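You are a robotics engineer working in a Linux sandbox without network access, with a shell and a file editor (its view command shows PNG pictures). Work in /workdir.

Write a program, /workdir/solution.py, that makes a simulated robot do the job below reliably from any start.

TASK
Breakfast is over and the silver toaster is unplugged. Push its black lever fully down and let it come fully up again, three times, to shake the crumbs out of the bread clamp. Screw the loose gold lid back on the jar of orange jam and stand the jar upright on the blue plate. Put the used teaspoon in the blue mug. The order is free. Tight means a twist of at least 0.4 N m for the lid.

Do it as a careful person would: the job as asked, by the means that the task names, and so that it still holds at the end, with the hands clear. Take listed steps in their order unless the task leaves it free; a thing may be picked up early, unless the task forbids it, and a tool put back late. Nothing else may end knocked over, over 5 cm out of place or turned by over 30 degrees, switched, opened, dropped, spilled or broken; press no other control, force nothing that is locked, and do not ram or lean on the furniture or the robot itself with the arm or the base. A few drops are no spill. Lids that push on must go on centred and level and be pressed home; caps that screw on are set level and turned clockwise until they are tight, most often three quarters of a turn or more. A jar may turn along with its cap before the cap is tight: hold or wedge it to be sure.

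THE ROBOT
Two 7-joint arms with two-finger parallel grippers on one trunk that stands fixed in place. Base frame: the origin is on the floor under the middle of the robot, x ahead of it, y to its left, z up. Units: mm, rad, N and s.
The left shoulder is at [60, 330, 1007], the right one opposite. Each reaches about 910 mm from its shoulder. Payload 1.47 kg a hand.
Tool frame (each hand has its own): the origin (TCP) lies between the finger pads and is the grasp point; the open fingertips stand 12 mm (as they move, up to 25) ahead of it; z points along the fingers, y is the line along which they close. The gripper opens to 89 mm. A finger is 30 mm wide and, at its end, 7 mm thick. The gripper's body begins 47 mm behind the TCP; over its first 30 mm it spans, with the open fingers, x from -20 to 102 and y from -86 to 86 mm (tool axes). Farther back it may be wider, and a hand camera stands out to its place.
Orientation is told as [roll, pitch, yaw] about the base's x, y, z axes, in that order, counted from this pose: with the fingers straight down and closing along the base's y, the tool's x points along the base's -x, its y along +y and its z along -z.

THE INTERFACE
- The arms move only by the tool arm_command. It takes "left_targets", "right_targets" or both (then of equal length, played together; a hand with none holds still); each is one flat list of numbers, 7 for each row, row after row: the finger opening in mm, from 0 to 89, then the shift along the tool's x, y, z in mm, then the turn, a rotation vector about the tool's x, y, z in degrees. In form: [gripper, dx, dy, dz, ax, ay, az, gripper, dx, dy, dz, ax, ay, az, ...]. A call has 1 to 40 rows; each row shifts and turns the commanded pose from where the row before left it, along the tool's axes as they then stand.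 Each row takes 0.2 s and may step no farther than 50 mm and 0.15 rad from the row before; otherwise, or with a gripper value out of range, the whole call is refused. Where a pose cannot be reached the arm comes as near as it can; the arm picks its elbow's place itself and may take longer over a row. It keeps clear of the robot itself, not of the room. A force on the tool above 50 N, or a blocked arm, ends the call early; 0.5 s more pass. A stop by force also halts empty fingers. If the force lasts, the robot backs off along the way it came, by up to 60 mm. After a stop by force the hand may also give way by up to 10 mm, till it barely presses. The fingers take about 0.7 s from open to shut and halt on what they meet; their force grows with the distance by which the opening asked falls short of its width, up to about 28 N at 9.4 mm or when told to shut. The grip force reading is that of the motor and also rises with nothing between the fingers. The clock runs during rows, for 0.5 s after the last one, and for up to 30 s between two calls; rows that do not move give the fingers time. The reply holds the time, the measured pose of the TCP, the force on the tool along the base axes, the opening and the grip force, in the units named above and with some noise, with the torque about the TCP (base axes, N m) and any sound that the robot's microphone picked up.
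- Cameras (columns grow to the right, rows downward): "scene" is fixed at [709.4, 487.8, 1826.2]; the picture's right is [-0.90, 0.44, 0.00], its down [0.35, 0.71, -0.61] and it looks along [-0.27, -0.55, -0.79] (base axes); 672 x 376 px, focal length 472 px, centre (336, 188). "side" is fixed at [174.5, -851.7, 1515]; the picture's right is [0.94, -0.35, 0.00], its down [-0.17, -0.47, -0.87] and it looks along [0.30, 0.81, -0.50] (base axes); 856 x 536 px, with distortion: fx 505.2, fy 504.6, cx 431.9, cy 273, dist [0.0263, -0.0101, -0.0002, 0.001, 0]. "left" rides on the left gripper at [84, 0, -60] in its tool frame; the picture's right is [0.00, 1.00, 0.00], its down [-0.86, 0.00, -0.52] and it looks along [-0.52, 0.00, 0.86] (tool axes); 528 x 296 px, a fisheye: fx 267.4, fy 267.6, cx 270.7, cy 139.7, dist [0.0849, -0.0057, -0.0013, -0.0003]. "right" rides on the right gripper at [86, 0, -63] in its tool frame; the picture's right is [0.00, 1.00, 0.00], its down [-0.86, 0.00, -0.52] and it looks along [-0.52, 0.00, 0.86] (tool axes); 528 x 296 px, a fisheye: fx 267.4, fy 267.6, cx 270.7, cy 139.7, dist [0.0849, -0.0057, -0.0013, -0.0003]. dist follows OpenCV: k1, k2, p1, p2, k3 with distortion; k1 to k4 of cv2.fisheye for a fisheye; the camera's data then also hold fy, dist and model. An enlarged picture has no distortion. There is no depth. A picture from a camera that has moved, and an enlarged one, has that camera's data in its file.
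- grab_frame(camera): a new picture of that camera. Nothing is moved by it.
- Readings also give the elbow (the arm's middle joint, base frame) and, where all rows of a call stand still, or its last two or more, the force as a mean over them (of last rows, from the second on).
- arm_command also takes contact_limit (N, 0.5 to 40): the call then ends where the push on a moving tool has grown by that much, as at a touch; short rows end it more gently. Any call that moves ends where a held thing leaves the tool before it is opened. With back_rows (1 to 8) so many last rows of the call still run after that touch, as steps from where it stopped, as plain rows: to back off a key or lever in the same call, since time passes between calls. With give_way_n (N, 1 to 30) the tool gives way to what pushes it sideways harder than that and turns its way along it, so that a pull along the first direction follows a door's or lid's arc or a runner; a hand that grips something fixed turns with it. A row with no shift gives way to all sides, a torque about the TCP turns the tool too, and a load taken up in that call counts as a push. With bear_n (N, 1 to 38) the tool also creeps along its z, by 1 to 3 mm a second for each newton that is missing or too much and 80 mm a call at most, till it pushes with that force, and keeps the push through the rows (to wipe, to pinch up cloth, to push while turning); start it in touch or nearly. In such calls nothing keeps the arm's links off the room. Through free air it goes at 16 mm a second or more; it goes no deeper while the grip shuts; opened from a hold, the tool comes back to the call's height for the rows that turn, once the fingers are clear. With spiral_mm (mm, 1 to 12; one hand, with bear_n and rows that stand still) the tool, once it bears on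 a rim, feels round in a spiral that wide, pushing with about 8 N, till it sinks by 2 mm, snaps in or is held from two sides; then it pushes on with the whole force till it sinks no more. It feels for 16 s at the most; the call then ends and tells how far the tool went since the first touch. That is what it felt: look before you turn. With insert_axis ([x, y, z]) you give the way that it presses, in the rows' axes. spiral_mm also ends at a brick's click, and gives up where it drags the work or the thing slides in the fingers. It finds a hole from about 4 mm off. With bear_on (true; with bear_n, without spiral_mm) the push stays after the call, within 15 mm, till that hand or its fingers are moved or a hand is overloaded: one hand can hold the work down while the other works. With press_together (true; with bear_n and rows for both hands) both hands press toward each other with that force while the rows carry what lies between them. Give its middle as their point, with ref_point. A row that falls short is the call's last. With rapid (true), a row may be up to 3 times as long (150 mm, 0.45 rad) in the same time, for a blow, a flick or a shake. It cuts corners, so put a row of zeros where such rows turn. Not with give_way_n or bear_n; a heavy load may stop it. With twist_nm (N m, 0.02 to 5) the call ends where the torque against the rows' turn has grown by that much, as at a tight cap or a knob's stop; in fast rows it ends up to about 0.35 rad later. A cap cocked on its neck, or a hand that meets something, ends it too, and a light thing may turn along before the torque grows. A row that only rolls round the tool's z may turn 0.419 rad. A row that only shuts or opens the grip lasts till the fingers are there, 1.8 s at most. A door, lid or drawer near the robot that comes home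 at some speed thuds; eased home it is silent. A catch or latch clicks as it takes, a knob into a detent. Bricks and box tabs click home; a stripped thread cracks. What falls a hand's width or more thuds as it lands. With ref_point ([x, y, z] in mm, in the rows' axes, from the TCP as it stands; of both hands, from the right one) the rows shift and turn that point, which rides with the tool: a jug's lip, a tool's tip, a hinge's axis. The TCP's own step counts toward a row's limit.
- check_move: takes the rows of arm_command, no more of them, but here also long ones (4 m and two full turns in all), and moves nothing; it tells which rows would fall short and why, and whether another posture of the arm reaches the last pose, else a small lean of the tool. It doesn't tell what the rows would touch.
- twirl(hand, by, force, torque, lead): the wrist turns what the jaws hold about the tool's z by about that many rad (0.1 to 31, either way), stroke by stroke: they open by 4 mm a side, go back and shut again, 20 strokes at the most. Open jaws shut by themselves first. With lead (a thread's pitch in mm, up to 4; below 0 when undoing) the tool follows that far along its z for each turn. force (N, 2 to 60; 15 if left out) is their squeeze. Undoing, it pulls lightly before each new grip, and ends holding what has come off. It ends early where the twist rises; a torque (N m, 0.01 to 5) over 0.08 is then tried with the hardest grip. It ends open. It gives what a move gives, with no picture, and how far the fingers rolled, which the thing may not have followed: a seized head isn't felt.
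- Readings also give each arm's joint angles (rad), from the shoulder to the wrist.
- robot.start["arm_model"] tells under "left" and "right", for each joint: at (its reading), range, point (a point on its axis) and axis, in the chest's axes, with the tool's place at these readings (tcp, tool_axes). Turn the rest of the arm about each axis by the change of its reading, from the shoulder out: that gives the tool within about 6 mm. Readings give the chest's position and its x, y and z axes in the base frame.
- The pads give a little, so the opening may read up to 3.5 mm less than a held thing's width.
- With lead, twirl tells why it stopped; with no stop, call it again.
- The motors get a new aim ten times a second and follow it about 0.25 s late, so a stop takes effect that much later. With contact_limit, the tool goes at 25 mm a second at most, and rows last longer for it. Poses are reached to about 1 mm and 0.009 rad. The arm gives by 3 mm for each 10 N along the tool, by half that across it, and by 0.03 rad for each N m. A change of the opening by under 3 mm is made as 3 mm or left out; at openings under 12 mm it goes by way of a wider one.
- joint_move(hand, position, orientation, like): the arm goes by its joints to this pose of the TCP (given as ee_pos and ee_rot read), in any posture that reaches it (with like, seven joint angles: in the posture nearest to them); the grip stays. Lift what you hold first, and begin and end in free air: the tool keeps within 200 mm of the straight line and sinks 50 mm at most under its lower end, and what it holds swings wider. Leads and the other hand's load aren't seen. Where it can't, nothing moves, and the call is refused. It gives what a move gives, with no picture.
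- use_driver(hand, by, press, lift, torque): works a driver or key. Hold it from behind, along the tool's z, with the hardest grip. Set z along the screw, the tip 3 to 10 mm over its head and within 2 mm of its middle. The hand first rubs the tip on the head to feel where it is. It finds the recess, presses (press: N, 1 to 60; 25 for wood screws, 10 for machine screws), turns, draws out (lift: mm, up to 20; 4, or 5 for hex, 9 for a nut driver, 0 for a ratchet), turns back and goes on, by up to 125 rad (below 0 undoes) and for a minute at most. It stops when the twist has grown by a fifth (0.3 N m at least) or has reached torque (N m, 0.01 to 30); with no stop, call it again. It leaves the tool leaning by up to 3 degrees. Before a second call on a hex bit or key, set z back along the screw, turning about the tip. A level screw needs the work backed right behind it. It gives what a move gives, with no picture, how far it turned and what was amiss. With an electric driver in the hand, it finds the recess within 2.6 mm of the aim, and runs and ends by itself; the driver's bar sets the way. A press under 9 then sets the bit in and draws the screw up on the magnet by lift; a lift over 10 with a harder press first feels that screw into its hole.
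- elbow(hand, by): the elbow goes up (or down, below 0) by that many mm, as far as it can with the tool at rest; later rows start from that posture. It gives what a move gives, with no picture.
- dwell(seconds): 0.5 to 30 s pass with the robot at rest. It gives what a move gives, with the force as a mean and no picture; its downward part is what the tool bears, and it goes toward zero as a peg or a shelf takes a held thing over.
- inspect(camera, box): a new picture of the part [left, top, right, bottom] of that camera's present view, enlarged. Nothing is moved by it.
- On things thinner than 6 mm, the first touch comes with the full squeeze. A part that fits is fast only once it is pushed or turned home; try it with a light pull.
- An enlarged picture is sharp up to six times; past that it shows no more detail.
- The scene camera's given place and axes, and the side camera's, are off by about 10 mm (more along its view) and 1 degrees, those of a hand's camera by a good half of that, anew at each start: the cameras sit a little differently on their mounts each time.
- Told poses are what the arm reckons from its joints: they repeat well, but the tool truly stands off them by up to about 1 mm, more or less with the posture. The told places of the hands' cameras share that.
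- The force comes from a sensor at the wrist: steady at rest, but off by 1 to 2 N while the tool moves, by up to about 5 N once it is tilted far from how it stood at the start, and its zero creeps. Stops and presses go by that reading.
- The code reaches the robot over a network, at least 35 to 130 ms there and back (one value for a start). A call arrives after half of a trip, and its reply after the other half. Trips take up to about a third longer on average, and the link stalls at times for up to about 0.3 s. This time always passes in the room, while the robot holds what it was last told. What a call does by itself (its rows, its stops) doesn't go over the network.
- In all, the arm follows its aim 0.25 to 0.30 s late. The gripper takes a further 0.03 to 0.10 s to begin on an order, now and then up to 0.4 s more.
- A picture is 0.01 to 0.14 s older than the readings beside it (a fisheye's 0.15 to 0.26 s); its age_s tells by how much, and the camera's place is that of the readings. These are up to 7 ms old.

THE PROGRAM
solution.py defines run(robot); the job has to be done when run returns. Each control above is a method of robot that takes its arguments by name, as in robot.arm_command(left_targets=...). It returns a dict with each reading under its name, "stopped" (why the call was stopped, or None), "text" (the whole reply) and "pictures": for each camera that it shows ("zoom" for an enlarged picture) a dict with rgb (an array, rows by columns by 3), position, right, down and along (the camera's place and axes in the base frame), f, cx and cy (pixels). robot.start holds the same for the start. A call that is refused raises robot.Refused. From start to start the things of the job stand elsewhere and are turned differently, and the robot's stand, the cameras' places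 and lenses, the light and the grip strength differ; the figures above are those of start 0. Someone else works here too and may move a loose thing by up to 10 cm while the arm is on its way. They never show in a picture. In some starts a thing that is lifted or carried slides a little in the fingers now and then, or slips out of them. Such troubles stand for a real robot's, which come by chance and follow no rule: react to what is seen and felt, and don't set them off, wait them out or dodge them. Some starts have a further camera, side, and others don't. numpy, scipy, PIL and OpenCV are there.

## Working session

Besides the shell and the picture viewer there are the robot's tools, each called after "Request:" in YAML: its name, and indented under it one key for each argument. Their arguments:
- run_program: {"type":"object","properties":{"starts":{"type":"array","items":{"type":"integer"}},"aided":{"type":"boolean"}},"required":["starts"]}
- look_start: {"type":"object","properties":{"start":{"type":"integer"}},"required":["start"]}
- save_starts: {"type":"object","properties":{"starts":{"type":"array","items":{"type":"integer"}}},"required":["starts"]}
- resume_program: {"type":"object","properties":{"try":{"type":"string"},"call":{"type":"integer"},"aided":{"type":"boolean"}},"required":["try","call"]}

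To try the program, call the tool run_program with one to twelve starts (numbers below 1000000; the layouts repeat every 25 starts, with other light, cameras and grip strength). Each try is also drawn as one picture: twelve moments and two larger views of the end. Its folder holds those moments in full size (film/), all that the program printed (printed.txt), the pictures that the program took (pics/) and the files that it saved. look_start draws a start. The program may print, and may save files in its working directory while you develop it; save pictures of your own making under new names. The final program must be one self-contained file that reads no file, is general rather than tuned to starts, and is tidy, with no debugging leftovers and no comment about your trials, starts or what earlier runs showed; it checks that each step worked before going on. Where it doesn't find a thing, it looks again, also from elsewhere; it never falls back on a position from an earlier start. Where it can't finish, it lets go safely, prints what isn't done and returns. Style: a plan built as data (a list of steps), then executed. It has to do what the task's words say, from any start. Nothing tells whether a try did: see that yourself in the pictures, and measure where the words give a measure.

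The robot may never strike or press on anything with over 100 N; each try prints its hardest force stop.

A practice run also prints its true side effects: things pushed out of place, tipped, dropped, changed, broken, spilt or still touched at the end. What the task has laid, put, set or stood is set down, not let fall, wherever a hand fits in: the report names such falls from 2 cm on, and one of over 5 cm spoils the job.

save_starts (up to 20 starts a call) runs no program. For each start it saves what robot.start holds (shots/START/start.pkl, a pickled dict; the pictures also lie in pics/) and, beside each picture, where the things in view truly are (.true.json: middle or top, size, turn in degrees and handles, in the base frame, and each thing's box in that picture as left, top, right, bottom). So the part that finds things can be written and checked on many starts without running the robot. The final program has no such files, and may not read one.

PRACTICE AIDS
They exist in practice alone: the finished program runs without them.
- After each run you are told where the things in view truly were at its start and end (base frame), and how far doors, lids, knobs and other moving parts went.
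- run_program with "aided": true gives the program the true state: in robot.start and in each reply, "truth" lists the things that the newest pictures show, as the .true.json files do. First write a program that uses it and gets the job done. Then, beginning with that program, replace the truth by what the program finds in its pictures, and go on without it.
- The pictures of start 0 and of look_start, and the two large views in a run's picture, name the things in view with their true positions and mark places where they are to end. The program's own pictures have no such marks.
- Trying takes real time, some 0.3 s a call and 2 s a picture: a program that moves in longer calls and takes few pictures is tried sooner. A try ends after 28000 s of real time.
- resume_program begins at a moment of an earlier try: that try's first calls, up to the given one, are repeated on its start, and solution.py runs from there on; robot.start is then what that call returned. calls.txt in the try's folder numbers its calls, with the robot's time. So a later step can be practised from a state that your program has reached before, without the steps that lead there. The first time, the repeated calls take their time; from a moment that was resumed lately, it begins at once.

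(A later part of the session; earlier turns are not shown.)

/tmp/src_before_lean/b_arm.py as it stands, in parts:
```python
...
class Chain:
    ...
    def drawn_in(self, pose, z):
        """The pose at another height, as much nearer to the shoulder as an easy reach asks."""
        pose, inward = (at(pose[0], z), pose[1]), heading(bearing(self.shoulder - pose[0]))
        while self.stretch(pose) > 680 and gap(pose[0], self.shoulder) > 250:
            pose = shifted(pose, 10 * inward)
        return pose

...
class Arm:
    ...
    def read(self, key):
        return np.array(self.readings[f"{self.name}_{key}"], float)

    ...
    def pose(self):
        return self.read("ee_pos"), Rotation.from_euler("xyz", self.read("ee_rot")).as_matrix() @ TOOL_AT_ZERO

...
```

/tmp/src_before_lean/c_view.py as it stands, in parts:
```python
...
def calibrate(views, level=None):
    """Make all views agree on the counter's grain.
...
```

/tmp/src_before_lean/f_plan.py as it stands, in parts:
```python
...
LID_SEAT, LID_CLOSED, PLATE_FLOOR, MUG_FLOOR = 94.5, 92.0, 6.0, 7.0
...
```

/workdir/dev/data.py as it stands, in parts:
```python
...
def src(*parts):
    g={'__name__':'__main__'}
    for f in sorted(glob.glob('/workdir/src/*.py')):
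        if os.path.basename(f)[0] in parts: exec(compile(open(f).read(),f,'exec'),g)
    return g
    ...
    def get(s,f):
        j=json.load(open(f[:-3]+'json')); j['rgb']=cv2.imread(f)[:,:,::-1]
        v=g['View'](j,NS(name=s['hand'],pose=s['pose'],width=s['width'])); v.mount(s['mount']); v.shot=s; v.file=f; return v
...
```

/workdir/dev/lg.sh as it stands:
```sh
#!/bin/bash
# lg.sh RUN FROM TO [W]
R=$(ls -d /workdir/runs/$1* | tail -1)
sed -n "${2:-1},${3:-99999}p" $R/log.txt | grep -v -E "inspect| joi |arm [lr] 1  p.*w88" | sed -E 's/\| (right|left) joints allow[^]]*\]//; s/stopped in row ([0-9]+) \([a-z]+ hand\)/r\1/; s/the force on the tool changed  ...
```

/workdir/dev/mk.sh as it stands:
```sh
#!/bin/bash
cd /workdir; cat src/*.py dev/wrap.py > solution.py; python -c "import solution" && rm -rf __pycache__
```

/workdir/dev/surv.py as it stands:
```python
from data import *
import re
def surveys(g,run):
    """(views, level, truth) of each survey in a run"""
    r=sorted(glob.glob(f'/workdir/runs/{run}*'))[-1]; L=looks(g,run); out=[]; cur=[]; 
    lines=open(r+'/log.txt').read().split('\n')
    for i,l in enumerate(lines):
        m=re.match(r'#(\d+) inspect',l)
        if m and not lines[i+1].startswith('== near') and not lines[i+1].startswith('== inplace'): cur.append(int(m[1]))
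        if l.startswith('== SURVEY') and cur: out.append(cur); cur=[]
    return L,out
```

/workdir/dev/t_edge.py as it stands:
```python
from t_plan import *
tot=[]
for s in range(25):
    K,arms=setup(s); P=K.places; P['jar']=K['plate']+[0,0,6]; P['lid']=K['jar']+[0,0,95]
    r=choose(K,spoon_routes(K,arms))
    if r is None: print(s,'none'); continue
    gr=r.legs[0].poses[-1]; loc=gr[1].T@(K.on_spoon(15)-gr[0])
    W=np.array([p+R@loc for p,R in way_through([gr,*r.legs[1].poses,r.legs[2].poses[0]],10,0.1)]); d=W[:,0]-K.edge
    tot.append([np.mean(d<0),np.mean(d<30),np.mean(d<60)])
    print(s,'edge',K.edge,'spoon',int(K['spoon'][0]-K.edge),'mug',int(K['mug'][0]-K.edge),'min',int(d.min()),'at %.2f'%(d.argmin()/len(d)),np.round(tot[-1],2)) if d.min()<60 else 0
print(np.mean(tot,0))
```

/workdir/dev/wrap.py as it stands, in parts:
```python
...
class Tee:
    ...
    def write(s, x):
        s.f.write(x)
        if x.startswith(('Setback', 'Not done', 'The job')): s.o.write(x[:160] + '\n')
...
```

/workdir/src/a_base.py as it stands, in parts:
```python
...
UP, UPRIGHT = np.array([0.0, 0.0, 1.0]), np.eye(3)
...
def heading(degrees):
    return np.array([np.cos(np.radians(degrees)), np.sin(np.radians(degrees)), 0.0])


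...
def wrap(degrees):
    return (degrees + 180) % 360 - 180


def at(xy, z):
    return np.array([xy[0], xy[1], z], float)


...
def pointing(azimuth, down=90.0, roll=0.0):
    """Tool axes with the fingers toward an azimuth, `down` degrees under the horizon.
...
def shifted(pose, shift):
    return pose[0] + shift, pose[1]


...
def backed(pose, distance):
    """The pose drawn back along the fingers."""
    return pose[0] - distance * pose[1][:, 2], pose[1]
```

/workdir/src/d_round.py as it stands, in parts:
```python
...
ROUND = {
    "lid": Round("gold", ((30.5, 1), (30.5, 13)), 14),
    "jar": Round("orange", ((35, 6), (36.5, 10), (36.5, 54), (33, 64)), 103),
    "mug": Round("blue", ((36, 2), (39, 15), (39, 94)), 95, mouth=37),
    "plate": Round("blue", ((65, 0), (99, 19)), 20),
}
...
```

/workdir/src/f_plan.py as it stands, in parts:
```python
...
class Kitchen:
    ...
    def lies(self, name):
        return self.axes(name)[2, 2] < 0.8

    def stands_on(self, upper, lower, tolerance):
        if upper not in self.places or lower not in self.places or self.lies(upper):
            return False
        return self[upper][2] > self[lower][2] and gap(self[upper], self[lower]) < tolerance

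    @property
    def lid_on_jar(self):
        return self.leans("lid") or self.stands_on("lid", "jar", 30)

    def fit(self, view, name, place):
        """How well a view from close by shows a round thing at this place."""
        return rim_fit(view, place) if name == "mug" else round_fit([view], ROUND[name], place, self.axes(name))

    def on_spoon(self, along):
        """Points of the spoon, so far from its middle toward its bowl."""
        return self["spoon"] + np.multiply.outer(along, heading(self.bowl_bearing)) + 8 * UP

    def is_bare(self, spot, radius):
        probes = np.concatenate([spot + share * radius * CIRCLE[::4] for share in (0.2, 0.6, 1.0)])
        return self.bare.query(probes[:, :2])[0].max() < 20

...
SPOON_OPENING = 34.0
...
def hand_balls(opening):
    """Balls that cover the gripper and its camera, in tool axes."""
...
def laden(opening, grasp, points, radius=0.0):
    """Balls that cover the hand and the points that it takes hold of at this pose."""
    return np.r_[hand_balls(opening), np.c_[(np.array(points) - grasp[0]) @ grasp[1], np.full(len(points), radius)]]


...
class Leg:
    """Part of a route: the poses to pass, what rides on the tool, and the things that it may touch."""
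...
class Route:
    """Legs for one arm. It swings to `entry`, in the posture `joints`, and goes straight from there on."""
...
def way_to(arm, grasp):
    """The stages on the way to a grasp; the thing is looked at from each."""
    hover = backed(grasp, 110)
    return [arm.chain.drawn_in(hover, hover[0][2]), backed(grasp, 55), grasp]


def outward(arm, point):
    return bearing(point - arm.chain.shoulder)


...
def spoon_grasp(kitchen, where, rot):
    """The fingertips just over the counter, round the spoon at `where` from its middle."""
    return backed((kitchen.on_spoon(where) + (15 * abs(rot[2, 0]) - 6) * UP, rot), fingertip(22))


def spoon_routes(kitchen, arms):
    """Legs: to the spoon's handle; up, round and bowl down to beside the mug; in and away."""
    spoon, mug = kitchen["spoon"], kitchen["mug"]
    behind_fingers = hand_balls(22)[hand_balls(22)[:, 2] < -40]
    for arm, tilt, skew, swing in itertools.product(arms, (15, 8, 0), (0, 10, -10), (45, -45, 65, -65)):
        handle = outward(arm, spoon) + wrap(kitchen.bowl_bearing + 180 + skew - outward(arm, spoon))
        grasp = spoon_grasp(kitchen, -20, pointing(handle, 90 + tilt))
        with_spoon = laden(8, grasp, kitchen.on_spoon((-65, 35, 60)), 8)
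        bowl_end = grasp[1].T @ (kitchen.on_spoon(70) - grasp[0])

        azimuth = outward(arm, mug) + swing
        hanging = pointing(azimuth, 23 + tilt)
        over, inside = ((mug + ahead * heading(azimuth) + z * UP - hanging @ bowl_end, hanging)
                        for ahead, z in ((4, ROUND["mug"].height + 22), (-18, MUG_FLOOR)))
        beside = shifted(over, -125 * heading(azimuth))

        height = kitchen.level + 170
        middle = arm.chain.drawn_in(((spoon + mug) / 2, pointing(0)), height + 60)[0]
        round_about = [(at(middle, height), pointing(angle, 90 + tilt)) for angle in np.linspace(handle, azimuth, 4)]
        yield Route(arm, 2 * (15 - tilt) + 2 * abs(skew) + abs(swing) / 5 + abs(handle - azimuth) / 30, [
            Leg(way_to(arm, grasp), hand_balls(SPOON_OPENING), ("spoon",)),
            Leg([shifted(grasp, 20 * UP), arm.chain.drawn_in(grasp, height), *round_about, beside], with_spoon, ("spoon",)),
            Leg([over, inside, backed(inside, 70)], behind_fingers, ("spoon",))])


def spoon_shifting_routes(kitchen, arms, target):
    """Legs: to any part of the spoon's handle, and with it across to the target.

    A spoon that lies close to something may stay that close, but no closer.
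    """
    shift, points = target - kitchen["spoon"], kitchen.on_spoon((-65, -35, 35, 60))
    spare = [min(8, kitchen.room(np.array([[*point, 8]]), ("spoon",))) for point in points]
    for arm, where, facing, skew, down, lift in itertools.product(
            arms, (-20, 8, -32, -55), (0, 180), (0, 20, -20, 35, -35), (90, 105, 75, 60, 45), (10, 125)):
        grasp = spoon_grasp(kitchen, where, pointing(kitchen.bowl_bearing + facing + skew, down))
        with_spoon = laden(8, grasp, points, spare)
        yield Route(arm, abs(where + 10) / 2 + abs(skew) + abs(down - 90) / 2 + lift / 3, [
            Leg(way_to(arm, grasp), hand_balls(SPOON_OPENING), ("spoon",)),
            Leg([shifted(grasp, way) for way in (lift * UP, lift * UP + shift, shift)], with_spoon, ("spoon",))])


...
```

```bash
cd /workdir; python - <<'EOF'
def sub(path, old, new):
    s = open(path).read()
    assert s.count(old) == 1, (path, old, s.count(old))
    open(path, 'w').write(s.replace(old, new))
f = 'src/f_plan.py'
sub(f, '''    def is_bare(self, spot, radius):''', '''    @property
    def front_edge(self):
        return np.percentile(self.bare.data[:, 0], 1)

    def is_bare(self, spot, radius):''')
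s = open(f).read()
a, b = s.index('def spoon_routes'), s.index('def spoon_shifting_routes')
s = s[:a] + '''def spoon_routes(kitchen, arms):
    """Legs: to the spoon's handle; up, round and bowl down to beside the mug; in and away.

    Ways are preferred on which a spoon that slips would land well within the counter.
    """
    spoon, mug, safe_x = kitchen["spoon"], kitchen["mug"], kitchen.front_edge + 90
    behind_fingers = hand_balls(22)[hand_balls(22)[:, 2] < -40]
    for arm, tilt, skew, swing, inward in itertools.product(
            arms, (15, 8, 0), (0, 10, -10), (45, -45, 65, -65, 85, -85), {0, max(0, safe_x - spoon[0])}):
        handle = outward(arm, spoon) + wrap(kitchen.bowl_bearing + 180 + skew - outward(arm, spoon))
        grasp = spoon_grasp(kitchen, -20, pointing(handle, 90 + tilt))
        with_spoon = laden(8, grasp, kitchen.on_spoon((-65, 35, 60)), 8)
        bowl_end = grasp[1].T @ (kitchen.on_spoon(70) - grasp[0])

        azimuth = outward(arm, mug) + swing
        hanging = pointing(azimuth, 23 + tilt)
        over, inside = ((mug + ahead * heading(azimuth) + z * UP - hanging @ bowl_end, hanging)
                        for ahead, z in ((4, ROUND["mug"].height + 22), (-18, MUG_FLOOR)))
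        beside = shifted(over, -125 * heading(azimuth))

        lifted = [shifted(grasp, 20 * UP + ahead * heading(0)) for ahead in (0, inward)]
        risen = arm.chain.drawn_in(lifted[1], kitchen.level + 170)
        x, y, _ = arm.chain.drawn_in(((spoon + mug) / 2, pointing(0)), risen[0][2] + 60)[0]
        round_about = [(at((max(x, safe_x), y), risen[0][2]), pointing(angle, 90 + tilt))
                       for angle in np.linspace(handle, azimuth, 4)]

        cost = 2 * (15 - tilt) + 2 * abs(skew) + abs(swing) / 5 + abs(handle - azimuth) / 30
        yield Route(arm, cost + sum(max(0, safe_x - pose[0][0]) for pose in (risen, beside)) / 3, [
            Leg(way_to(arm, grasp), hand_balls(SPOON_OPENING), ("spoon",)),
            Leg([*lifted, risen, *round_about, beside], with_spoon, ("spoon",)),
            Leg([over, inside, backed(inside, 70)], behind_fingers, ("spoon",))])


''' + s[b:]
open(f, 'w').write(s)
EOF
cd dev; time python t_edge.py; cat > t_edge2.py <<'EOF'
from surv import *
g=src(*'abcdef'); globals().update({k:v for k,v in g.items() if k!='__name__'})
for run in sys.argv[1:]:
    L,SV=surveys(g,run); o=[]
    for sv in SV[:3]:
        V=[L[n]() for n in sv]; m,lev,bare=calibrate(V,914.8); o.append(round(np.percentile(bare[:,0],1)))
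    print(run,'true',V[0].shot['truth'].get('toaster lever',V[-1].shot['truth'].get('toaster lever'))['centre'][0]-501,o)
EOF
python t_edge2.py 032_start100 032_start101 032_start102 032_start103 032_start104 032_start105
```

```text
0 edge 380.0 spoon 50 mug 333 min 52 at 0.00 [0.   0.   0.03]
3 edge 380.0 spoon 302 mug 92 min 51 at 0.78 [0.   0.   0.06]
5 edge 380.0 spoon 31 mug 353 min 37 at 0.00 [0.   0.   0.05]
6 edge 380.0 spoon 39 mug 181 min 37 at 0.00 [0.   0.   0.31]
7 edge 380.0 spoon 66 mug 199 min 57 at 0.00 [0.   0.   0.32]
17 edge 380.0 spoon 132 mug 60 min 56 at 0.98 [0.   0.   0.05]
18 edge 380.0 spoon 55 mug 331 min 40 at 0.00 [0.   0.   0.05]
20 edge 380.0 spoon 29 mug 57 min 26 at 0.00 [0.   0.02 0.24]
[0.   0.   0.04]
032_start100 true 380.0 [386, 385, 386]
032_start101 true 430.0 [436, 437, 437]
032_start102 true 330.0 [341, 341, 341]
032_start103 true 380.0 [386, 386, 388]
032_start104 true 330.0 [339, 339, 339]
032_start105 true 380.0 [388, 387, 387]
real	0m35.070s
user	0m35.015s
sys	0m0.076s
```

```bash
cd /workdir/dev; python t_plan.py 0 | sed -E 's/feel ok//; s/ c[0-9]+//g' | cut -c1-170 | awk '/NONE/||/^( 3|13|17|20)/'; timeout 500 python t_spl.py 2; cd ..; dev/mk.sh
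```

```text
 3  jar[464 134]  | hold r dn5 rm34 / l dn90 rm24 | serve l dn90 rm182 | lever l dn45 rm43 | spoon r dn75 rm22 2s
13  jar[ 723 -160]  | move r dn70 rm46[580 -80] | hold l dn5 rm20 / r dn90 rm24 | serve l dn70 rm46 | lever l dn45 rm43 | spoon r dn75 rm22 2s
17  jar[660 -30]  | move l dn70 rm30[ 440 -100] | hold l dn5 rm25 / r dn90 rm24 | serve l dn90 rm38 | lever l dn45 rm43 | spoon r dn75 rm22 2s
20  jar[671 -54]  | move l dn70 rm30[600 -60] | hold l dn5 rm37 / r dn90 rm24 | serve l dn70 rm89 | lever l dn45 rm43 | spoon r dn75 rm22 3s
50 direct 43 fallback 7
```

Request:
run_program:
  starts: [153,155,163,167,170,168,156,157]
  aided: true

```text
start 153: the program ran to its end; ended at 736 s after 398 calls; force stops 0; side effects: none; picture: runs/043_start153/film.png
truly, at the start (base frame, mm): toaster lever middle [881.0, 70.0, 1041.0], slid to -0.0 (shut 0.0, open 76.0); apricot jam jar middle [464.0, 134.0, 966.0], turned -179.0 degrees; side plate top [491.0, 312.0, 921.0], turned 88.0 degrees; teaspoon middle [682.0, -100.0, 922.0], turned 79.0 degrees; mug blue top [472.0, -186.0, 922.0], turned -176.0 degrees; mug middle [454.0, -187.0, 962.0], turned -176.0 degrees; side plate middle [491.0, 312.0, 925.0], turned 88.0 degrees; lid middle [500.0, 20.0, 922.0], turned -90.0 degrees
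truly, at the end (base frame, mm): toaster lever middle [881.0, 70.0, 1041.0], slid to -0.0 (shut 0.0, open 76.0); apricot jam jar middle [493.0, 311.0, 973.0], turned -156.0 degrees; side plate top [491.0, 312.0, 921.0], turned 88.0 degrees; teaspoon middle [466.0, -172.0, 982.0], turned -79.0 degrees; mug blue top [472.0, -186.0, 922.0], turned -176.0 degrees; lid middle [493.0, 311.0, 1021.0], turned -154.0 degrees; third tripod leg middle [405.0, 585.0, 958.0], turned to 2.7 degrees (shut 0.0, open 52.0); second tripod leg middle [408.0, 572.0, 928.0], turned to 2.2 degrees (shut 0.0, open 52.0); first tripod leg middle [404.0, 615.0, 930.0], turned to 7.7 degrees (shut 0.0, open 52.0); side plate middle [491.0, 312.0, 925.0], turned 88.0 degrees; mug middle [454.0, -187.0, 962.0], turned -176.0 degrees
truly, parts that move: toaster lever slides from 0 (shut) to 76 (open) mm: -0 at the start, -0 to 76 on the way, -0 at the end; third tripod leg turns from 0 (shut) to 52 (open) degrees: 2.7 at the start, 2.7 to 2.7 on the way, 2.7 at the end; second tripod leg turns from 0 (shut) to 52 (open) degrees: 2.2 at the start, 2.2 to 2.2 on the way, 2.2 at the end; first tripod leg turns from 0 (shut) to 52 (open) degrees: 7.7 at the start, 7.7 to 7.7 on the way, 7.7 at the end; kettle lid turns from 0 (shut) to 82 (open) degrees: -0 at the start, -0 to -0 on the way, -0 at the end; kettle switch turns from 0 (shut) to 14 (open) degrees: 0 at the start, 0 to 0 on the way, 0 at the end; toaster browning dial turns from 0 (shut) to 250 (open) degrees: 100 at the start, 100 to 100 on the way, 100 at the end; toaster cancel button slides from 0 (shut) to 2 (open) mm: -0 at the start, -0 to -0 on the way, -0 at the end
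Setback: the fingers missed the spoon
The job is done.

start 155: the program ran to its end; ended at 838 s after 453 calls; force stops 0; side effects: none; picture: runs/043_start155/film.png
truly, at the start (base frame, mm): toaster lever middle [881.0, 120.0, 1041.0], slid to -0.0 (shut 0.0, open 76.0); apricot jam jar middle [709.0, 53.0, 966.0], turned 57.0 degrees; side plate top [509.0, 466.0, 921.0], turned -6.0 degrees; teaspoon middle [411.0, -63.0, 922.0], turned 63.0 degrees; mug blue top [733.0, -250.0, 922.0], turned 82.0 degrees; lid middle [500.0, 70.0, 922.0], turned -90.0 degrees
truly, at the end (base frame, mm): toaster lever middle [881.0, 120.0, 1041.0], slid to -0.0 (shut 0.0, open 76.0); apricot jam jar middle [509.0, 466.0, 973.0], turned 95.0 degrees; side plate top [509.0, 466.0, 921.0], turned -6.0 degrees; teaspoon middle [741.0, -261.0, 982.0], turned 160.0 degrees; mug blue top [733.0, -250.0, 922.0], turned 82.0 degrees; lid middle [509.0, 466.0, 1021.0], turned 67.0 degrees; third tripod leg middle [405.0, 635.0, 958.0], turned to 2.7 degrees (shut 0.0, open 52.0); second tripod leg middle [408.0, 622.0, 928.0], turned to 2.2 degrees (shut 0.0, open 52.0); side plate middle [509.0, 466.0, 925.0], turned -6.0 degrees; first tripod leg middle [404.0, 665.0, 930.0], turned to 7.7 degrees (shut 0.0, open 52.0)
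truly, parts that move: toaster lever slides from 0 (shut) to 76 (open) mm: -0 at the start, -0 to 76 on the way, -0 at the end; third tripod leg turns from 0 (shut) to 52 (open) degrees: 2.7 at the start, 2.7 to 2.7 on the way, 2.7 at the end; second tripod leg turns from 0 (shut) to 52 (open) degrees: 2.2 at the start, 2.2 to 2.2 on the way, 2.2 at the end; first tripod leg turns from 0 (shut) to 52 (open) degrees: 7.7 at the start, 7.7 to 7.7 on the way, 7.7 at the end; kettle switch turns from 0 (shut) to 14 (open) degrees: 0 at the start, 0 to 0 on the way, 0 at the end; kettle lid turns from 0 (shut) to 82 (open) degrees: -0 at the start, -0 to -0 on the way, -0 at the end; toaster browning dial turns from 0 (shut) to 250 (open) degrees: 100 at the start, 100 to 100 on the way, 100 at the end; toaster cancel button slides from 0 (shut) to 2 (open) mm: -0 at the start, -0 to -0 on the way, -0 at the end
Setback: the fingers missed the spoon
The job is done.

start 163: the program ran to its end; ended at 709 s after 393 calls; force stops 0; side effects: none; picture: runs/043_start163/film.png
truly, at the start (base frame, mm): toaster lever middle [881.0, 70.0, 1041.0], slid to -0.0 (shut 0.0, open 76.0); apricot jam jar middle [723.0, -160.0, 966.0], turned -8.0 degrees; side plate top [486.0, 401.0, 921.0], turned -96.0 degrees; teaspoon middle [563.0, -323.0, 922.0], turned 90.0 degrees; mug blue top [473.0, -173.0, 922.0], turned 87.0 degrees; mug middle [474.0, -155.0, 962.0], turned 87.0 degrees; lid middle [500.0, 20.0, 922.0], turned -90.0 degrees; side plate middle [486.0, 401.0, 925.0], turned -96.0 degrees
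truly, at the end (base frame, mm): toaster lever middle [881.0, 70.0, 1041.0], slid to -0.0 (shut 0.0, open 76.0); apricot jam jar middle [487.0, 400.0, 973.0], turned 70.0 degrees; side plate top [486.0, 401.0, 921.0], turned -96.0 degrees; teaspoon middle [473.0, -159.0, 982.0], turned -97.0 degrees; mug blue top [473.0, -173.0, 922.0], turned 87.0 degrees; lid middle [487.0, 400.0, 1021.0], turned 50.0 degrees; third tripod leg middle [405.0, 585.0, 958.0], turned to 2.7 degrees (shut 0.0, open 52.0); second tripod leg middle [408.0, 572.0, 928.0], turned to 2.2 degrees (shut 0.0, open 52.0); side plate middle [486.0, 401.0, 925.0], turned -96.0 degrees; first tripod leg middle [404.0, 615.0, 930.0], turned to 7.7 degrees (shut 0.0, open 52.0)
truly, parts that move: toaster lever slides from 0 (shut) to 76 (open) mm: -0 at the start, -0 to 76 on the way, -0 at the end; third tripod leg turns from 0 (shut) to 52 (open) degrees: 2.7 at the start, 2.7 to 2.7 on the way, 2.7 at the end; second tripod leg turns from 0 (shut) to 52 (open) degrees: 2.2 at the start, 2.2 to 2.2 on the way, 2.2 at the end; first tripod leg turns from 0 (shut) to 52 (open) degrees: 7.7 at the start, 7.7 to 7.7 on the way, 7.7 at the end; kettle lid turns from 0 (shut) to 82 (open) degrees: -0 at the start, -0 to -0 on the way, -0 at the end; kettle switch turns from 0 (shut) to 14 (open) degrees: 0 at the start, 0 to 0 on the way, 0 at the end; toaster browning dial turns from 0 (shut) to 250 (open) degrees: 100 at the start, 100 to 100 on the way, 100 at the end; toaster cancel button slides from 0 (shut) to 2 (open) mm: -0 at the start, -0 to -0 on the way, -0 at the end
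The job is done.

start 167: the program ran to its end; ended at 720 s after 395 calls; force stops 0; side effects: none; picture: runs/043_start167/film.png
truly, at the start (base frame, mm): toaster lever middle [881.0, 70.0, 1041.0], slid to -0.0 (shut 0.0, open 76.0); apricot jam jar middle [660.0, -30.0, 966.0], turned -123.0 degrees; side plate top [480.0, 222.0, 921.0], turned 28.0 degrees; teaspoon middle [512.0, -392.0, 922.0], turned -120.0 degrees; mug blue top [440.0, -239.0, 922.0], turned 26.0 degrees; mug middle [456.0, -231.0, 962.0], turned 26.0 degrees; lid middle [500.0, 20.0, 922.0], turned -90.0 degrees; side plate middle [480.0, 222.0, 925.0], turned 28.0 degrees
truly, at the end (base frame, mm): toaster lever middle [881.0, 70.0, 1041.0], slid to -0.0 (shut 0.0, open 76.0); apricot jam jar middle [484.0, 223.0, 973.0], turned -109.0 degrees; side plate top [480.0, 222.0, 921.0], turned 28.0 degrees; teaspoon middle [436.0, -225.0, 982.0], turned -84.0 degrees; mug blue top [440.0, -239.0, 922.0], turned 26.0 degrees; third tripod leg middle [405.0, 585.0, 958.0], turned to 2.7 degrees (shut 0.0, open 52.0); lid middle [484.0, 223.0, 1021.0], turned 95.0 degrees; second tripod leg middle [408.0, 572.0, 928.0], turned to 2.2 degrees (shut 0.0, open 52.0); mug middle [456.0, -231.0, 962.0], turned 26.0 degrees; first tripod leg middle [404.0, 615.0, 930.0], turned to 7.7 degrees (shut 0.0, open 52.0)
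truly, parts that move: toaster lever slides from 0 (shut) to 76 (open) mm: -0 at the start, -0 to 76 on the way, -0 at the end; third tripod leg turns from 0 (shut) to 52 (open) degrees: 2.7 at the start, 2.7 to 2.7 on the way, 2.7 at the end; second tripod leg turns from 0 (shut) to 52 (open) degrees: 2.2 at the start, 2.2 to 2.2 on the way, 2.2 at the end; first tripod leg turns from 0 (shut) to 52 (open) degrees: 7.7 at the start, 7.7 to 7.7 on the way, 7.7 at the end; kettle lid turns from 0 (shut) to 82 (open) degrees: -0 at the start, -0 to -0 on the way, -0 at the end; kettle switch turns from 0 (shut) to 14 (open) degrees: 0 at the start, 0 to 0 on the way, 0 at the end; toaster browning dial turns from 0 (shut) to 250 (open) degrees: 100 at the start, 100 to 100 on the way, 100 at the end; toaster cancel button slides from 0 (shut) to 2 (open) mm: -0 at the start, -0 to -0 on the way, -0 at the end
The job is done.

start 170: the program ran to its end; ended at 757 s after 403 calls; force stops 0; side effects: none; picture: runs/043_start170/film.png
truly, at the start (base frame, mm): toaster lever middle [881.0, 70.0, 1041.0], slid to -0.0 (shut 0.0, open 76.0); apricot jam jar middle [671.0, -54.0, 966.0], turned -109.0 degrees; side plate top [473.0, 271.0, 921.0], turned -119.0 degrees; teaspoon middle [409.0, -20.0, 922.0], turned -99.0 degrees; mug blue top [437.0, -393.0, 922.0], turned 126.0 degrees; mug middle [426.0, -379.0, 962.0], turned 126.0 degrees; side plate middle [473.0, 271.0, 925.0], turned -119.0 degrees; lid middle [500.0, 20.0, 922.0], turned -90.0 degrees
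truly, at the end (base frame, mm): toaster lever middle [881.0, 70.0, 1041.0], slid to -0.0 (shut 0.0, open 76.0); apricot jam jar middle [473.0, 270.0, 973.0], turned -85.0 degrees; side plate top [473.0, 271.0, 921.0], turned -119.0 degrees; teaspoon middle [435.0, -413.0, 985.0], turned 84.0 degrees; mug blue top [437.0, -393.0, 922.0], turned 126.0 degrees; lid middle [473.0, 270.0, 1021.0], turned -137.0 degrees; mug middle [426.0, -379.0, 962.0], turned 126.0 degrees; third tripod leg middle [405.0, 585.0, 958.0], turned to 2.7 degrees (shut 0.0, open 52.0); second tripod leg middle [408.0, 572.0, 928.0], turned to 2.2 degrees (shut 0.0, open 52.0); first tripod leg middle [404.0, 615.0, 930.0], turned to 7.7 degrees (shut 0.0, open 52.0); side plate middle [473.0, 271.0, 925.0], turned -119.0 degrees
truly, parts that move: toaster lever slides from 0 (shut) to 76 (open) mm: -0 at the start, -0 to 76 on the way, -0 at the end; third tripod leg turns from 0 (shut) to 52 (open) degrees: 2.7 at the start, 2.7 to 2.7 on the way, 2.7 at the end; second tripod leg turns from 0 (shut) to 52 (open) degrees: 2.2 at the start, 2.2 to 2.2 on the way, 2.2 at the end; first tripod leg turns from 0 (shut) to 52 (open) degrees: 7.7 at the start, 7.7 to 7.7 on the way, 7.7 at the end; kettle lid turns from 0 (shut) to 82 (open) degrees: -0 at the start, -0 to -0 on the way, -0 at the end; kettle switch turns from 0 (shut) to 14 (open) degrees: 0 at the start, 0 to 0 on the way, 0 at the end; toaster browning dial turns from 0 (shut) to 250 (open) degrees: 100 at the start, 100 to 100 on the way, 100 at the end; toaster cancel button slides from 0 (shut) to 2 (open) mm: -0 at the start, -0 to -0 on the way, -0 at the end
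The job is done.

start 168: the program ran to its end; ended at 1155 s after 591 calls; force stops 0; side effects: none; picture: runs/043_start168/film.png
truly, at the start (base frame, mm): toaster lever middle [881.0, 120.0, 1041.0], slid to -0.0 (shut 0.0, open 76.0); apricot jam jar middle [802.0, -115.0, 966.0], turned -13.0 degrees; side plate top [516.0, 269.0, 921.0], turned -92.0 degrees; teaspoon middle [435.0, -170.0, 922.0], turned -172.0 degrees; mug blue top [711.0, 7.0, 922.0], turned 119.0 degrees; lid middle [500.0, 70.0, 922.0], turned -90.0 degrees; side plate middle [516.0, 269.0, 925.0], turned -92.0 degrees
truly, at the end (base frame, mm): toaster lever middle [881.0, 120.0, 1041.0], slid to -0.0 (shut 0.0, open 76.0); apricot jam jar middle [517.0, 269.0, 973.0], turned 42.0 degrees; side plate top [516.0, 269.0, 921.0], turned -93.0 degrees; teaspoon middle [723.0, 5.0, 981.0], turned 160.0 degrees; mug blue top [711.0, 7.0, 922.0], turned 119.0 degrees; lid middle [517.0, 269.0, 1021.0], turned 96.0 degrees; third tripod leg middle [405.0, 635.0, 958.0], turned to 2.7 degrees (shut 0.0, open 52.0); second tripod leg middle [408.0, 622.0, 928.0], turned to 2.2 degrees (shut 0.0, open 52.0); first tripod leg middle [404.0, 665.0, 930.0], turned to 7.7 degrees (shut 0.0, open 52.0); side plate middle [516.0, 269.0, 925.0], turned -93.0 degrees
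truly, parts that move: toaster lever slides from 0 (shut) to 76 (open) mm: -0 at the start, -0 to 76 on the way, -0 at the end; third tripod leg turns from 0 (shut) to 52 (open) degrees: 2.7 at the start, 2.7 to 2.7 on the way, 2.7 at the end; second tripod leg turns from 0 (shut) to 52 (open) degrees: 2.2 at the start, 2.2 to 2.2 on the way, 2.2 at the end; first tripod leg turns from 0 (shut) to 52 (open) degrees: 7.7 at the start, 7.7 to 7.7 on the way, 7.7 at the end; kettle switch turns from 0 (shut) to 14 (open) degrees: 0 at the start, 0 to 0 on the way, 0 at the end; toaster browning dial turns from 0 (shut) to 250 (open) degrees: 100 at the start, 100 to 100 on the way, 100 at the end; toaster cancel button slides from 0 (shut) to 2 (open) mm: -0 at the start, -0 to -0 on the way, -0 at the end; kitchen scale tare button slides from 0 (shut) to 2 (open) mm: -0 at the start, -0 to -0 on the way, -0 at the end
Setback: the lid does not catch the jar's thread
Setback: the lid does not catch the jar's thread
The job is done.

start 156: the program ran to its end; ended at 714 s after 392 calls; force stops 0; side effects: none; picture: runs/043_start156/film.png
truly, at the start (base frame, mm): toaster lever middle [881.0, 170.0, 1041.0], slid to -0.0 (shut 0.0, open 76.0); apricot jam jar middle [676.0, 17.0, 966.0], turned 38.0 degrees; side plate top [465.0, 307.0, 921.0], turned 163.0 degrees; teaspoon middle [419.0, -210.0, 922.0], turned 95.0 degrees; mug blue top [561.0, -340.0, 922.0], turned 111.0 degrees; lid middle [500.0, 120.0, 922.0], turned -90.0 degrees; side plate middle [465.0, 307.0, 925.0], turned 163.0 degrees; mug middle [555.0, -323.0, 962.0], turned 111.0 degrees
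truly, at the end (base frame, mm): toaster lever middle [881.0, 170.0, 1041.0], slid to -0.0 (shut 0.0, open 76.0); apricot jam jar middle [466.0, 307.0, 973.0], turned 62.0 degrees; side plate top [465.0, 307.0, 921.0], turned 163.0 degrees; teaspoon middle [572.0, -350.0, 982.0], turned 132.0 degrees; mug blue top [561.0, -340.0, 922.0], turned 111.0 degrees; lid middle [466.0, 307.0, 1021.0], turned -58.0 degrees; side plate middle [465.0, 307.0, 925.0], turned 163.0 degrees; third tripod leg middle [405.0, 685.0, 958.0], turned to 2.7 degrees (shut 0.0, open 52.0); mug middle [555.0, -323.0, 962.0], turned 111.0 degrees; second tripod leg middle [408.0, 672.0, 928.0], turned to 2.2 degrees (shut 0.0, open 52.0)
truly, parts that move: toaster lever slides from 0 (shut) to 76 (open) mm: -0 at the start, -0 to 76 on the way, -0 at the end; third tripod leg turns from 0 (shut) to 52 (open) degrees: 2.7 at the start, 2.7 to 2.7 on the way, 2.7 at the end; second tripod leg turns from 0 (shut) to 52 (open) degrees: 2.2 at the start, 2.2 to 2.2 on the way, 2.2 at the end; kettle switch turns from 0 (shut) to 14 (open) degrees: 0 at the start, 0 to 0 on the way, 0 at the end; kettle lid turns from 0 (shut) to 82 (open) degrees: -0 at the start, -0 to -0 on the way, -0 at the end; toaster browning dial turns from 0 (shut) to 250 (open) degrees: 100 at the start, 100 to 100 on the way, 100 at the end; toaster cancel button slides from 0 (shut) to 2 (open) mm: -0 at the start, -0 to -0 on the way, -0 at the end; kitchen scale tare button slides from 0 (shut) to 2 (open) mm: -0 at the start, -0 to -0 on the way, -0 at the end
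The job is done.

start 157: the program ran to its end; ended at 1011 s after 546 calls; force stops 0; side effects: none; picture: runs/043_start157/film.png
truly, at the start (base frame, mm): toaster lever middle [881.0, 70.0, 1041.0], slid to -0.0 (shut 0.0, open 76.0); apricot jam jar middle [631.0, -138.0, 966.0], turned 99.0 degrees; side plate top [466.0, 256.0, 921.0], turned 18.0 degrees; teaspoon middle [446.0, -305.0, 922.0], turned 123.0 degrees; mug blue top [579.0, -367.0, 922.0], turned 13.0 degrees; third tripod leg middle [405.0, 585.0, 958.0], turned to 2.7 degrees (shut 0.0, open 52.0); second tripod leg middle [408.0, 572.0, 928.0], turned to 2.2 degrees (shut 0.0, open 52.0); first tripod leg middle [404.0, 615.0, 930.0], turned to 7.7 degrees (shut 0.0, open 52.0); phone tripod middle [591.0, 610.0, 948.0], turned 97.0 degrees; mug middle [596.0, -363.0, 962.0], turned 13.0 degrees; side plate middle [466.0, 256.0, 925.0], turned 18.0 degrees; lid middle [500.0, 20.0, 922.0], turned -90.0 degrees
truly, at the end (base frame, mm): toaster lever middle [881.0, 70.0, 1041.0], slid to -0.0 (shut 0.0, open 76.0); apricot jam jar middle [468.0, 259.0, 973.0], turned 137.0 degrees; side plate top [466.0, 256.0, 921.0], turned 18.0 degrees; teaspoon middle [588.0, -379.0, 982.0], turned 132.0 degrees; mug blue top [579.0, -367.0, 922.0], turned 13.0 degrees; lid middle [468.0, 259.0, 1021.0], turned 45.0 degrees; third tripod leg middle [405.0, 585.0, 958.0], turned to 2.7 degrees (shut 0.0, open 52.0); second tripod leg middle [408.0, 572.0, 928.0], turned to 2.2 degrees (shut 0.0, open 52.0); first tripod leg middle [404.0, 615.0, 930.0], turned to 7.7 degrees (shut 0.0, open 52.0); side plate middle [466.0, 256.0, 925.0], turned 18.0 degrees; mug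 middle [596.0, -363.0, 962.0], turned 13.0 degrees
truly, parts that move: toaster lever slides from 0 (shut) to 76 (open) mm: -0 at the start, -0 to 76 on the way, -0 at the end; third tripod leg turns from 0 (shut) to 52 (open) degrees: 2.7 at the start, 2.7 to 2.7 on the way, 2.7 at the end; second tripod leg turns from 0 (shut) to 52 (open) degrees: 2.2 at the start, 2.2 to 2.2 on the way, 2.2 at the end; first tripod leg turns from 0 (shut) to 52 (open) degrees: 7.7 at the start, 7.7 to 7.7 on the way, 7.7 at the end; kettle lid turns from 0 (shut) to 82 (open) degrees: -0 at the start, -0 to -0 on the way, -0 at the end; kettle switch turns from 0 (shut) to 14 (open) degrees: 0 at the start, 0 to 0 on the way, 0 at the end; toaster browning dial turns from 0 (shut) to 250 (open) degrees: 100 at the start, 100 to 100 on the way, 100 at the end; toaster cancel button slides from 0 (shut) to 2 (open) mm: -0 at the start, -0 to -0 on the way, -0 at the end
Setback: the lid does not catch the jar's thread
Setback: the hand touched something on its way to the spoon
The job is done.
```

```bash
cd /workdir; k=$(grep -n "does not catch" runs/043_start168/log.txt | head -1| cut -d: -f1); s=$(grep -n "STEP screw" runs/043_start168/log.txt | head -1| cut -d: -f1); dev/lg.sh 043_start168 $((s-2)) $((k)) 175
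```

```text
==     jar [438.9,-45.2,914.6] err [0.9,0.8]
==     lid [501.9,70.1,914.6] err [1.9,0.1]
== STEP screw the lid on the jar
#99 217s arm r 6  p[501.8,70.2,1046.8] F[0.2,-0.1,-0.3] T[0.02,0.04,0.0] w88.9  
== near lid [500.8,72.3,914.6] err [0.8,2.3]
#102 221s arm r 14 {'contact_limit': 4} p[501.1,72.4,992.9] F[0.1,-0.1,-0.4] T[0.02,0.02,0.0] w88.9  
== near lid [500.8,71.8,914.6] err [0.8,1.8]
#105 226s arm r 14 {'contact_limit': 4} p[501.5,72.5,938.0] F[0.2,-0.3,0.1] T[0.04,0.03,0.0] w88.9  
== inplace lid 0.84
#108 228s arm r 1  p[501.6,72.5,938.4] F[0.3,-0.3,-0.1] T[0.04,0.04,-0.01] w61.2  
#109 230s arm r 7  p[502.3,71.2,1064.0] F[0.2,0.0,-0.1] T[0.0,0.03,-0.01] w61.2  
#110 233s arm r 10  p[493.7,-70.1,1064.6] F[0.1,0.0,-0.1] T[-0.01,0.0,-0.01] w61.2  
#113 240s arm l 6  p[402.6,53.7,1025.9] F[-0.9,-0.7,0.1] T[0.03,-0.02,0.17] w88.9  
== near jar [438.9,-48.2,914.6] err [0.9,-2.2]
#116 246s arm l 21 {'contact_limit': 4} p[429.6,-18.9,1000.3] F[-0.2,-0.6,0.3] T[0.06,0.0,0.08] w88.9  
== near jar [440.0,-49.4,914.6] err [2.0,-3.4]
#119 250s arm l 10 {'contact_limit': 4} p[438.7,-43.8,972.9] F[-0.4,-0.7,0.2] T[0.04,-0.01,0.11] w88.9  
== inplace jar 0.59
#122 252s arm l 1  p[439.6,-44.4,973.1] F[0.6,-2.4,0.1] T[-0.03,-0.02,0.13] w69.8  
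#123 254s arm r 4  p[441.7,-47.8,1064.7] F[0.6,-0.1,-0.2] T[0.01,0.09,0.0] w61.2  
#124 255s arm r 1  p[441.6,-48.1,1055.0] F[0.3,-0.1,0.3] T[0.03,0.04,0.0] w61.2  
#125 258s arm r 17 {'contact_limit': 9} p[442.2,-48.0,1040.3] F[0.2,-0.3,-0.1] T[0.03,0.01,-0.01] w61.2 STOP r12: touch
#126 275s arm r 5 {'bear_n': 10,'spiral_mm': 7} p[444.3,-41.4,1034.2] F[-2.0,-1.3,6.7] T[-0.11,0.21,0.03] w61.2   the right tool went since the first touch: [1.8,6.4,-5.4]
#127 276s arm r 1  p[443.1,-42.3,1034.8] F[-0.5,0.1,2.1] T[0.01,0.11,0.0] w61.2  
#128 277s arm r 2  p[443.1,-42.4,1034.6] F[-3.4,0.4,9.3] T[-0.19,0.31,0.0] w61.2  
#129 278s arm r 16 {'twist_nm': 0.2} p[442.5,-42.7,1034.6] F[-2.3,0.5,1.8] T[-0.01,0.03,-0.01] w61.2 STOP r3: the torque grew by the amount asked
#130 280s arm r 4  p[443.5,-42.6,1040.1] F[0.2,-0.4,-0.4] T[0.05,0.04,-0.01] w61.2  
#131 282s arm r 11 {'contact_limit': 9} p[443.7,-42.9,1033.5] F[-0.9,-0.9,1.2] T[0.0,0.04,0.0] w61.2 STOP r9: touch
#132 283s arm r 2  p[443.5,-42.3,1033.4] F[-4.1,-1.6,13.3] T[-0.03,0.04,0.11] w61.2  
#133 288s arm r 16 {'twist_nm': 0.2} p[442.7,-42.5,1033.2] F[-5.3,-3.0,6.2] T[-0.18,0.1,0.08] w61.2  
#134 290s arm r 6  p[444.3,-42.8,1039.3] F[0.0,-0.1,-0.4] T[0.02,-0.01,-0.01] w61.2  
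#135 291s arm r 2  p[443.7,-43.2,1036.5] F[-2.0,-3.5,9.6] T[-0.19,0.31,0.04] w61.2  
#136 294s arm r 11  p[443.5,-42.8,1040.7] F[0.0,-0.2,-0.2] T[0.03,0.01,-0.01] w61.2  
#137 297s arm r 10 {'contact_limit': 9} p[443.0,-42.2,1033.7] F[-0.6,-0.4,1.3] T[0.01,0.03,0.01] w61.2 STOP r8: touch
#138 298s arm r 2  p[443.4,-42.2,1033.5] F[-2.8,-2.0,5.2] T[-0.03,0.14,0.03] w61.2  
#139 299s arm r 16 {'twist_nm': 0.2} p[442.7,-42.3,1033.7] F[-1.5,-0.5,1.4] T[0.02,0.07,0.0] w61.2 STOP r3: the torque grew by the amount asked
#140 301s arm r 5  p[443.6,-42.3,1039.2] F[0.1,-0.1,-0.3] T[0.02,0.0,-0.01] w61.2  
Setback: the lid does not catch the jar's thread
```

```bash
cd /workdir; ls; ls dev; wc -l src/*.py; cat dev/mk.sh; cat dev/lid.sh; cat dev/lg.sh
```

```text
dev
pics
runs
shots
solution.py
src
start0
ctx.sh
data.py
e1.py
e2.py
e3.py
e4.py
e5.py
e6.py
e7.py
e8.py
exp63.py
force_drop.py
force_jar.py
force_lid.py
force_spoon.py
hold.py
kin.py
lg.sh
lib0.py
lid.sh
log.sh
m.png
m1.png
m2.png
mk.sh
mm.py
mont.py
only_spoon.py
ov.py
rect.py
sh.py
show.py
summ.py
surv.py
t_bare.py
t_cal.py
t_cj.py
t_cj2.py
t_cj3.py
t_cj4.py
t_dbg.py
t_dbg2.py
t_edge.py
t_edge2.py
t_jar.py
t_lv.py
t_lv0.py
t_lv1.py
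t_miss.py
t_mug.py
t_mug2.py
t_mug3.py
t_mug4.py
t_mugmove.py
t_plan.py
t_prof.py
t_round.py
t_sp.py
t_sp0.py
t_sp1.py
t_sp2.py
t_sp3.py
t_sp4.py
t_sp5.py
t_sp55.py
t_sp55b.py
t_spd.py
t_spk.py
t_spl.py
t_sv.py
wrap.py
  108 src/a_base.py
  208 src/b_arm.py
  116 src/c_view.py
  139 src/d_round.py
   99 src/e_outline.py
  396 src/f_plan.py
  358 src/g_job.py
   44 src/h_main.py
 1468 total
#!/bin/bash
cd /workdir; cat src/*.py dev/wrap.py > solution.py; python -c "import solution" && rm -rf __pycache__
#!/bin/bash
F='s/ T\[[^,]*,[^,]*,([^]]*)\]/ Tz\1/; s/\{.contact_limit.: ([0-9.]+)\}/cl\1/; s/\{.bear_n.*\} p/SPIRAL p/; s/the (right|left) tool went since the first touch//; s/\{.twist_nm.: 0.2\}/TW/; s/ [0-9]+s arm//'
/workdir/dev/lg.sh $1 1 99999 200 | sed -E "$F" | awk '/ cl9 /{n=1} /STEP OK|Setback/{if(n)print; n=0} n>0{print}' | cut -c1-100
#!/bin/bash
# lg.sh RUN FROM TO [W]
R=$(ls -d /workdir/runs/$1* | tail -1)
sed -n "${2:-1},${3:-99999}p" $R/log.txt | grep -v -E "inspect| joi |arm [lr] 1  p.*w88" | sed -E 's/\| (right|left) joints allow[^]]*\]//; s/stopped in row ([0-9]+) \([a-z]+ hand\)/r\1/; s/the force on the tool changed by as much as was asked.*/touch/; s/; the commanded pose.*//; s/, /,/g' | cut -c1-${4:-220}
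```

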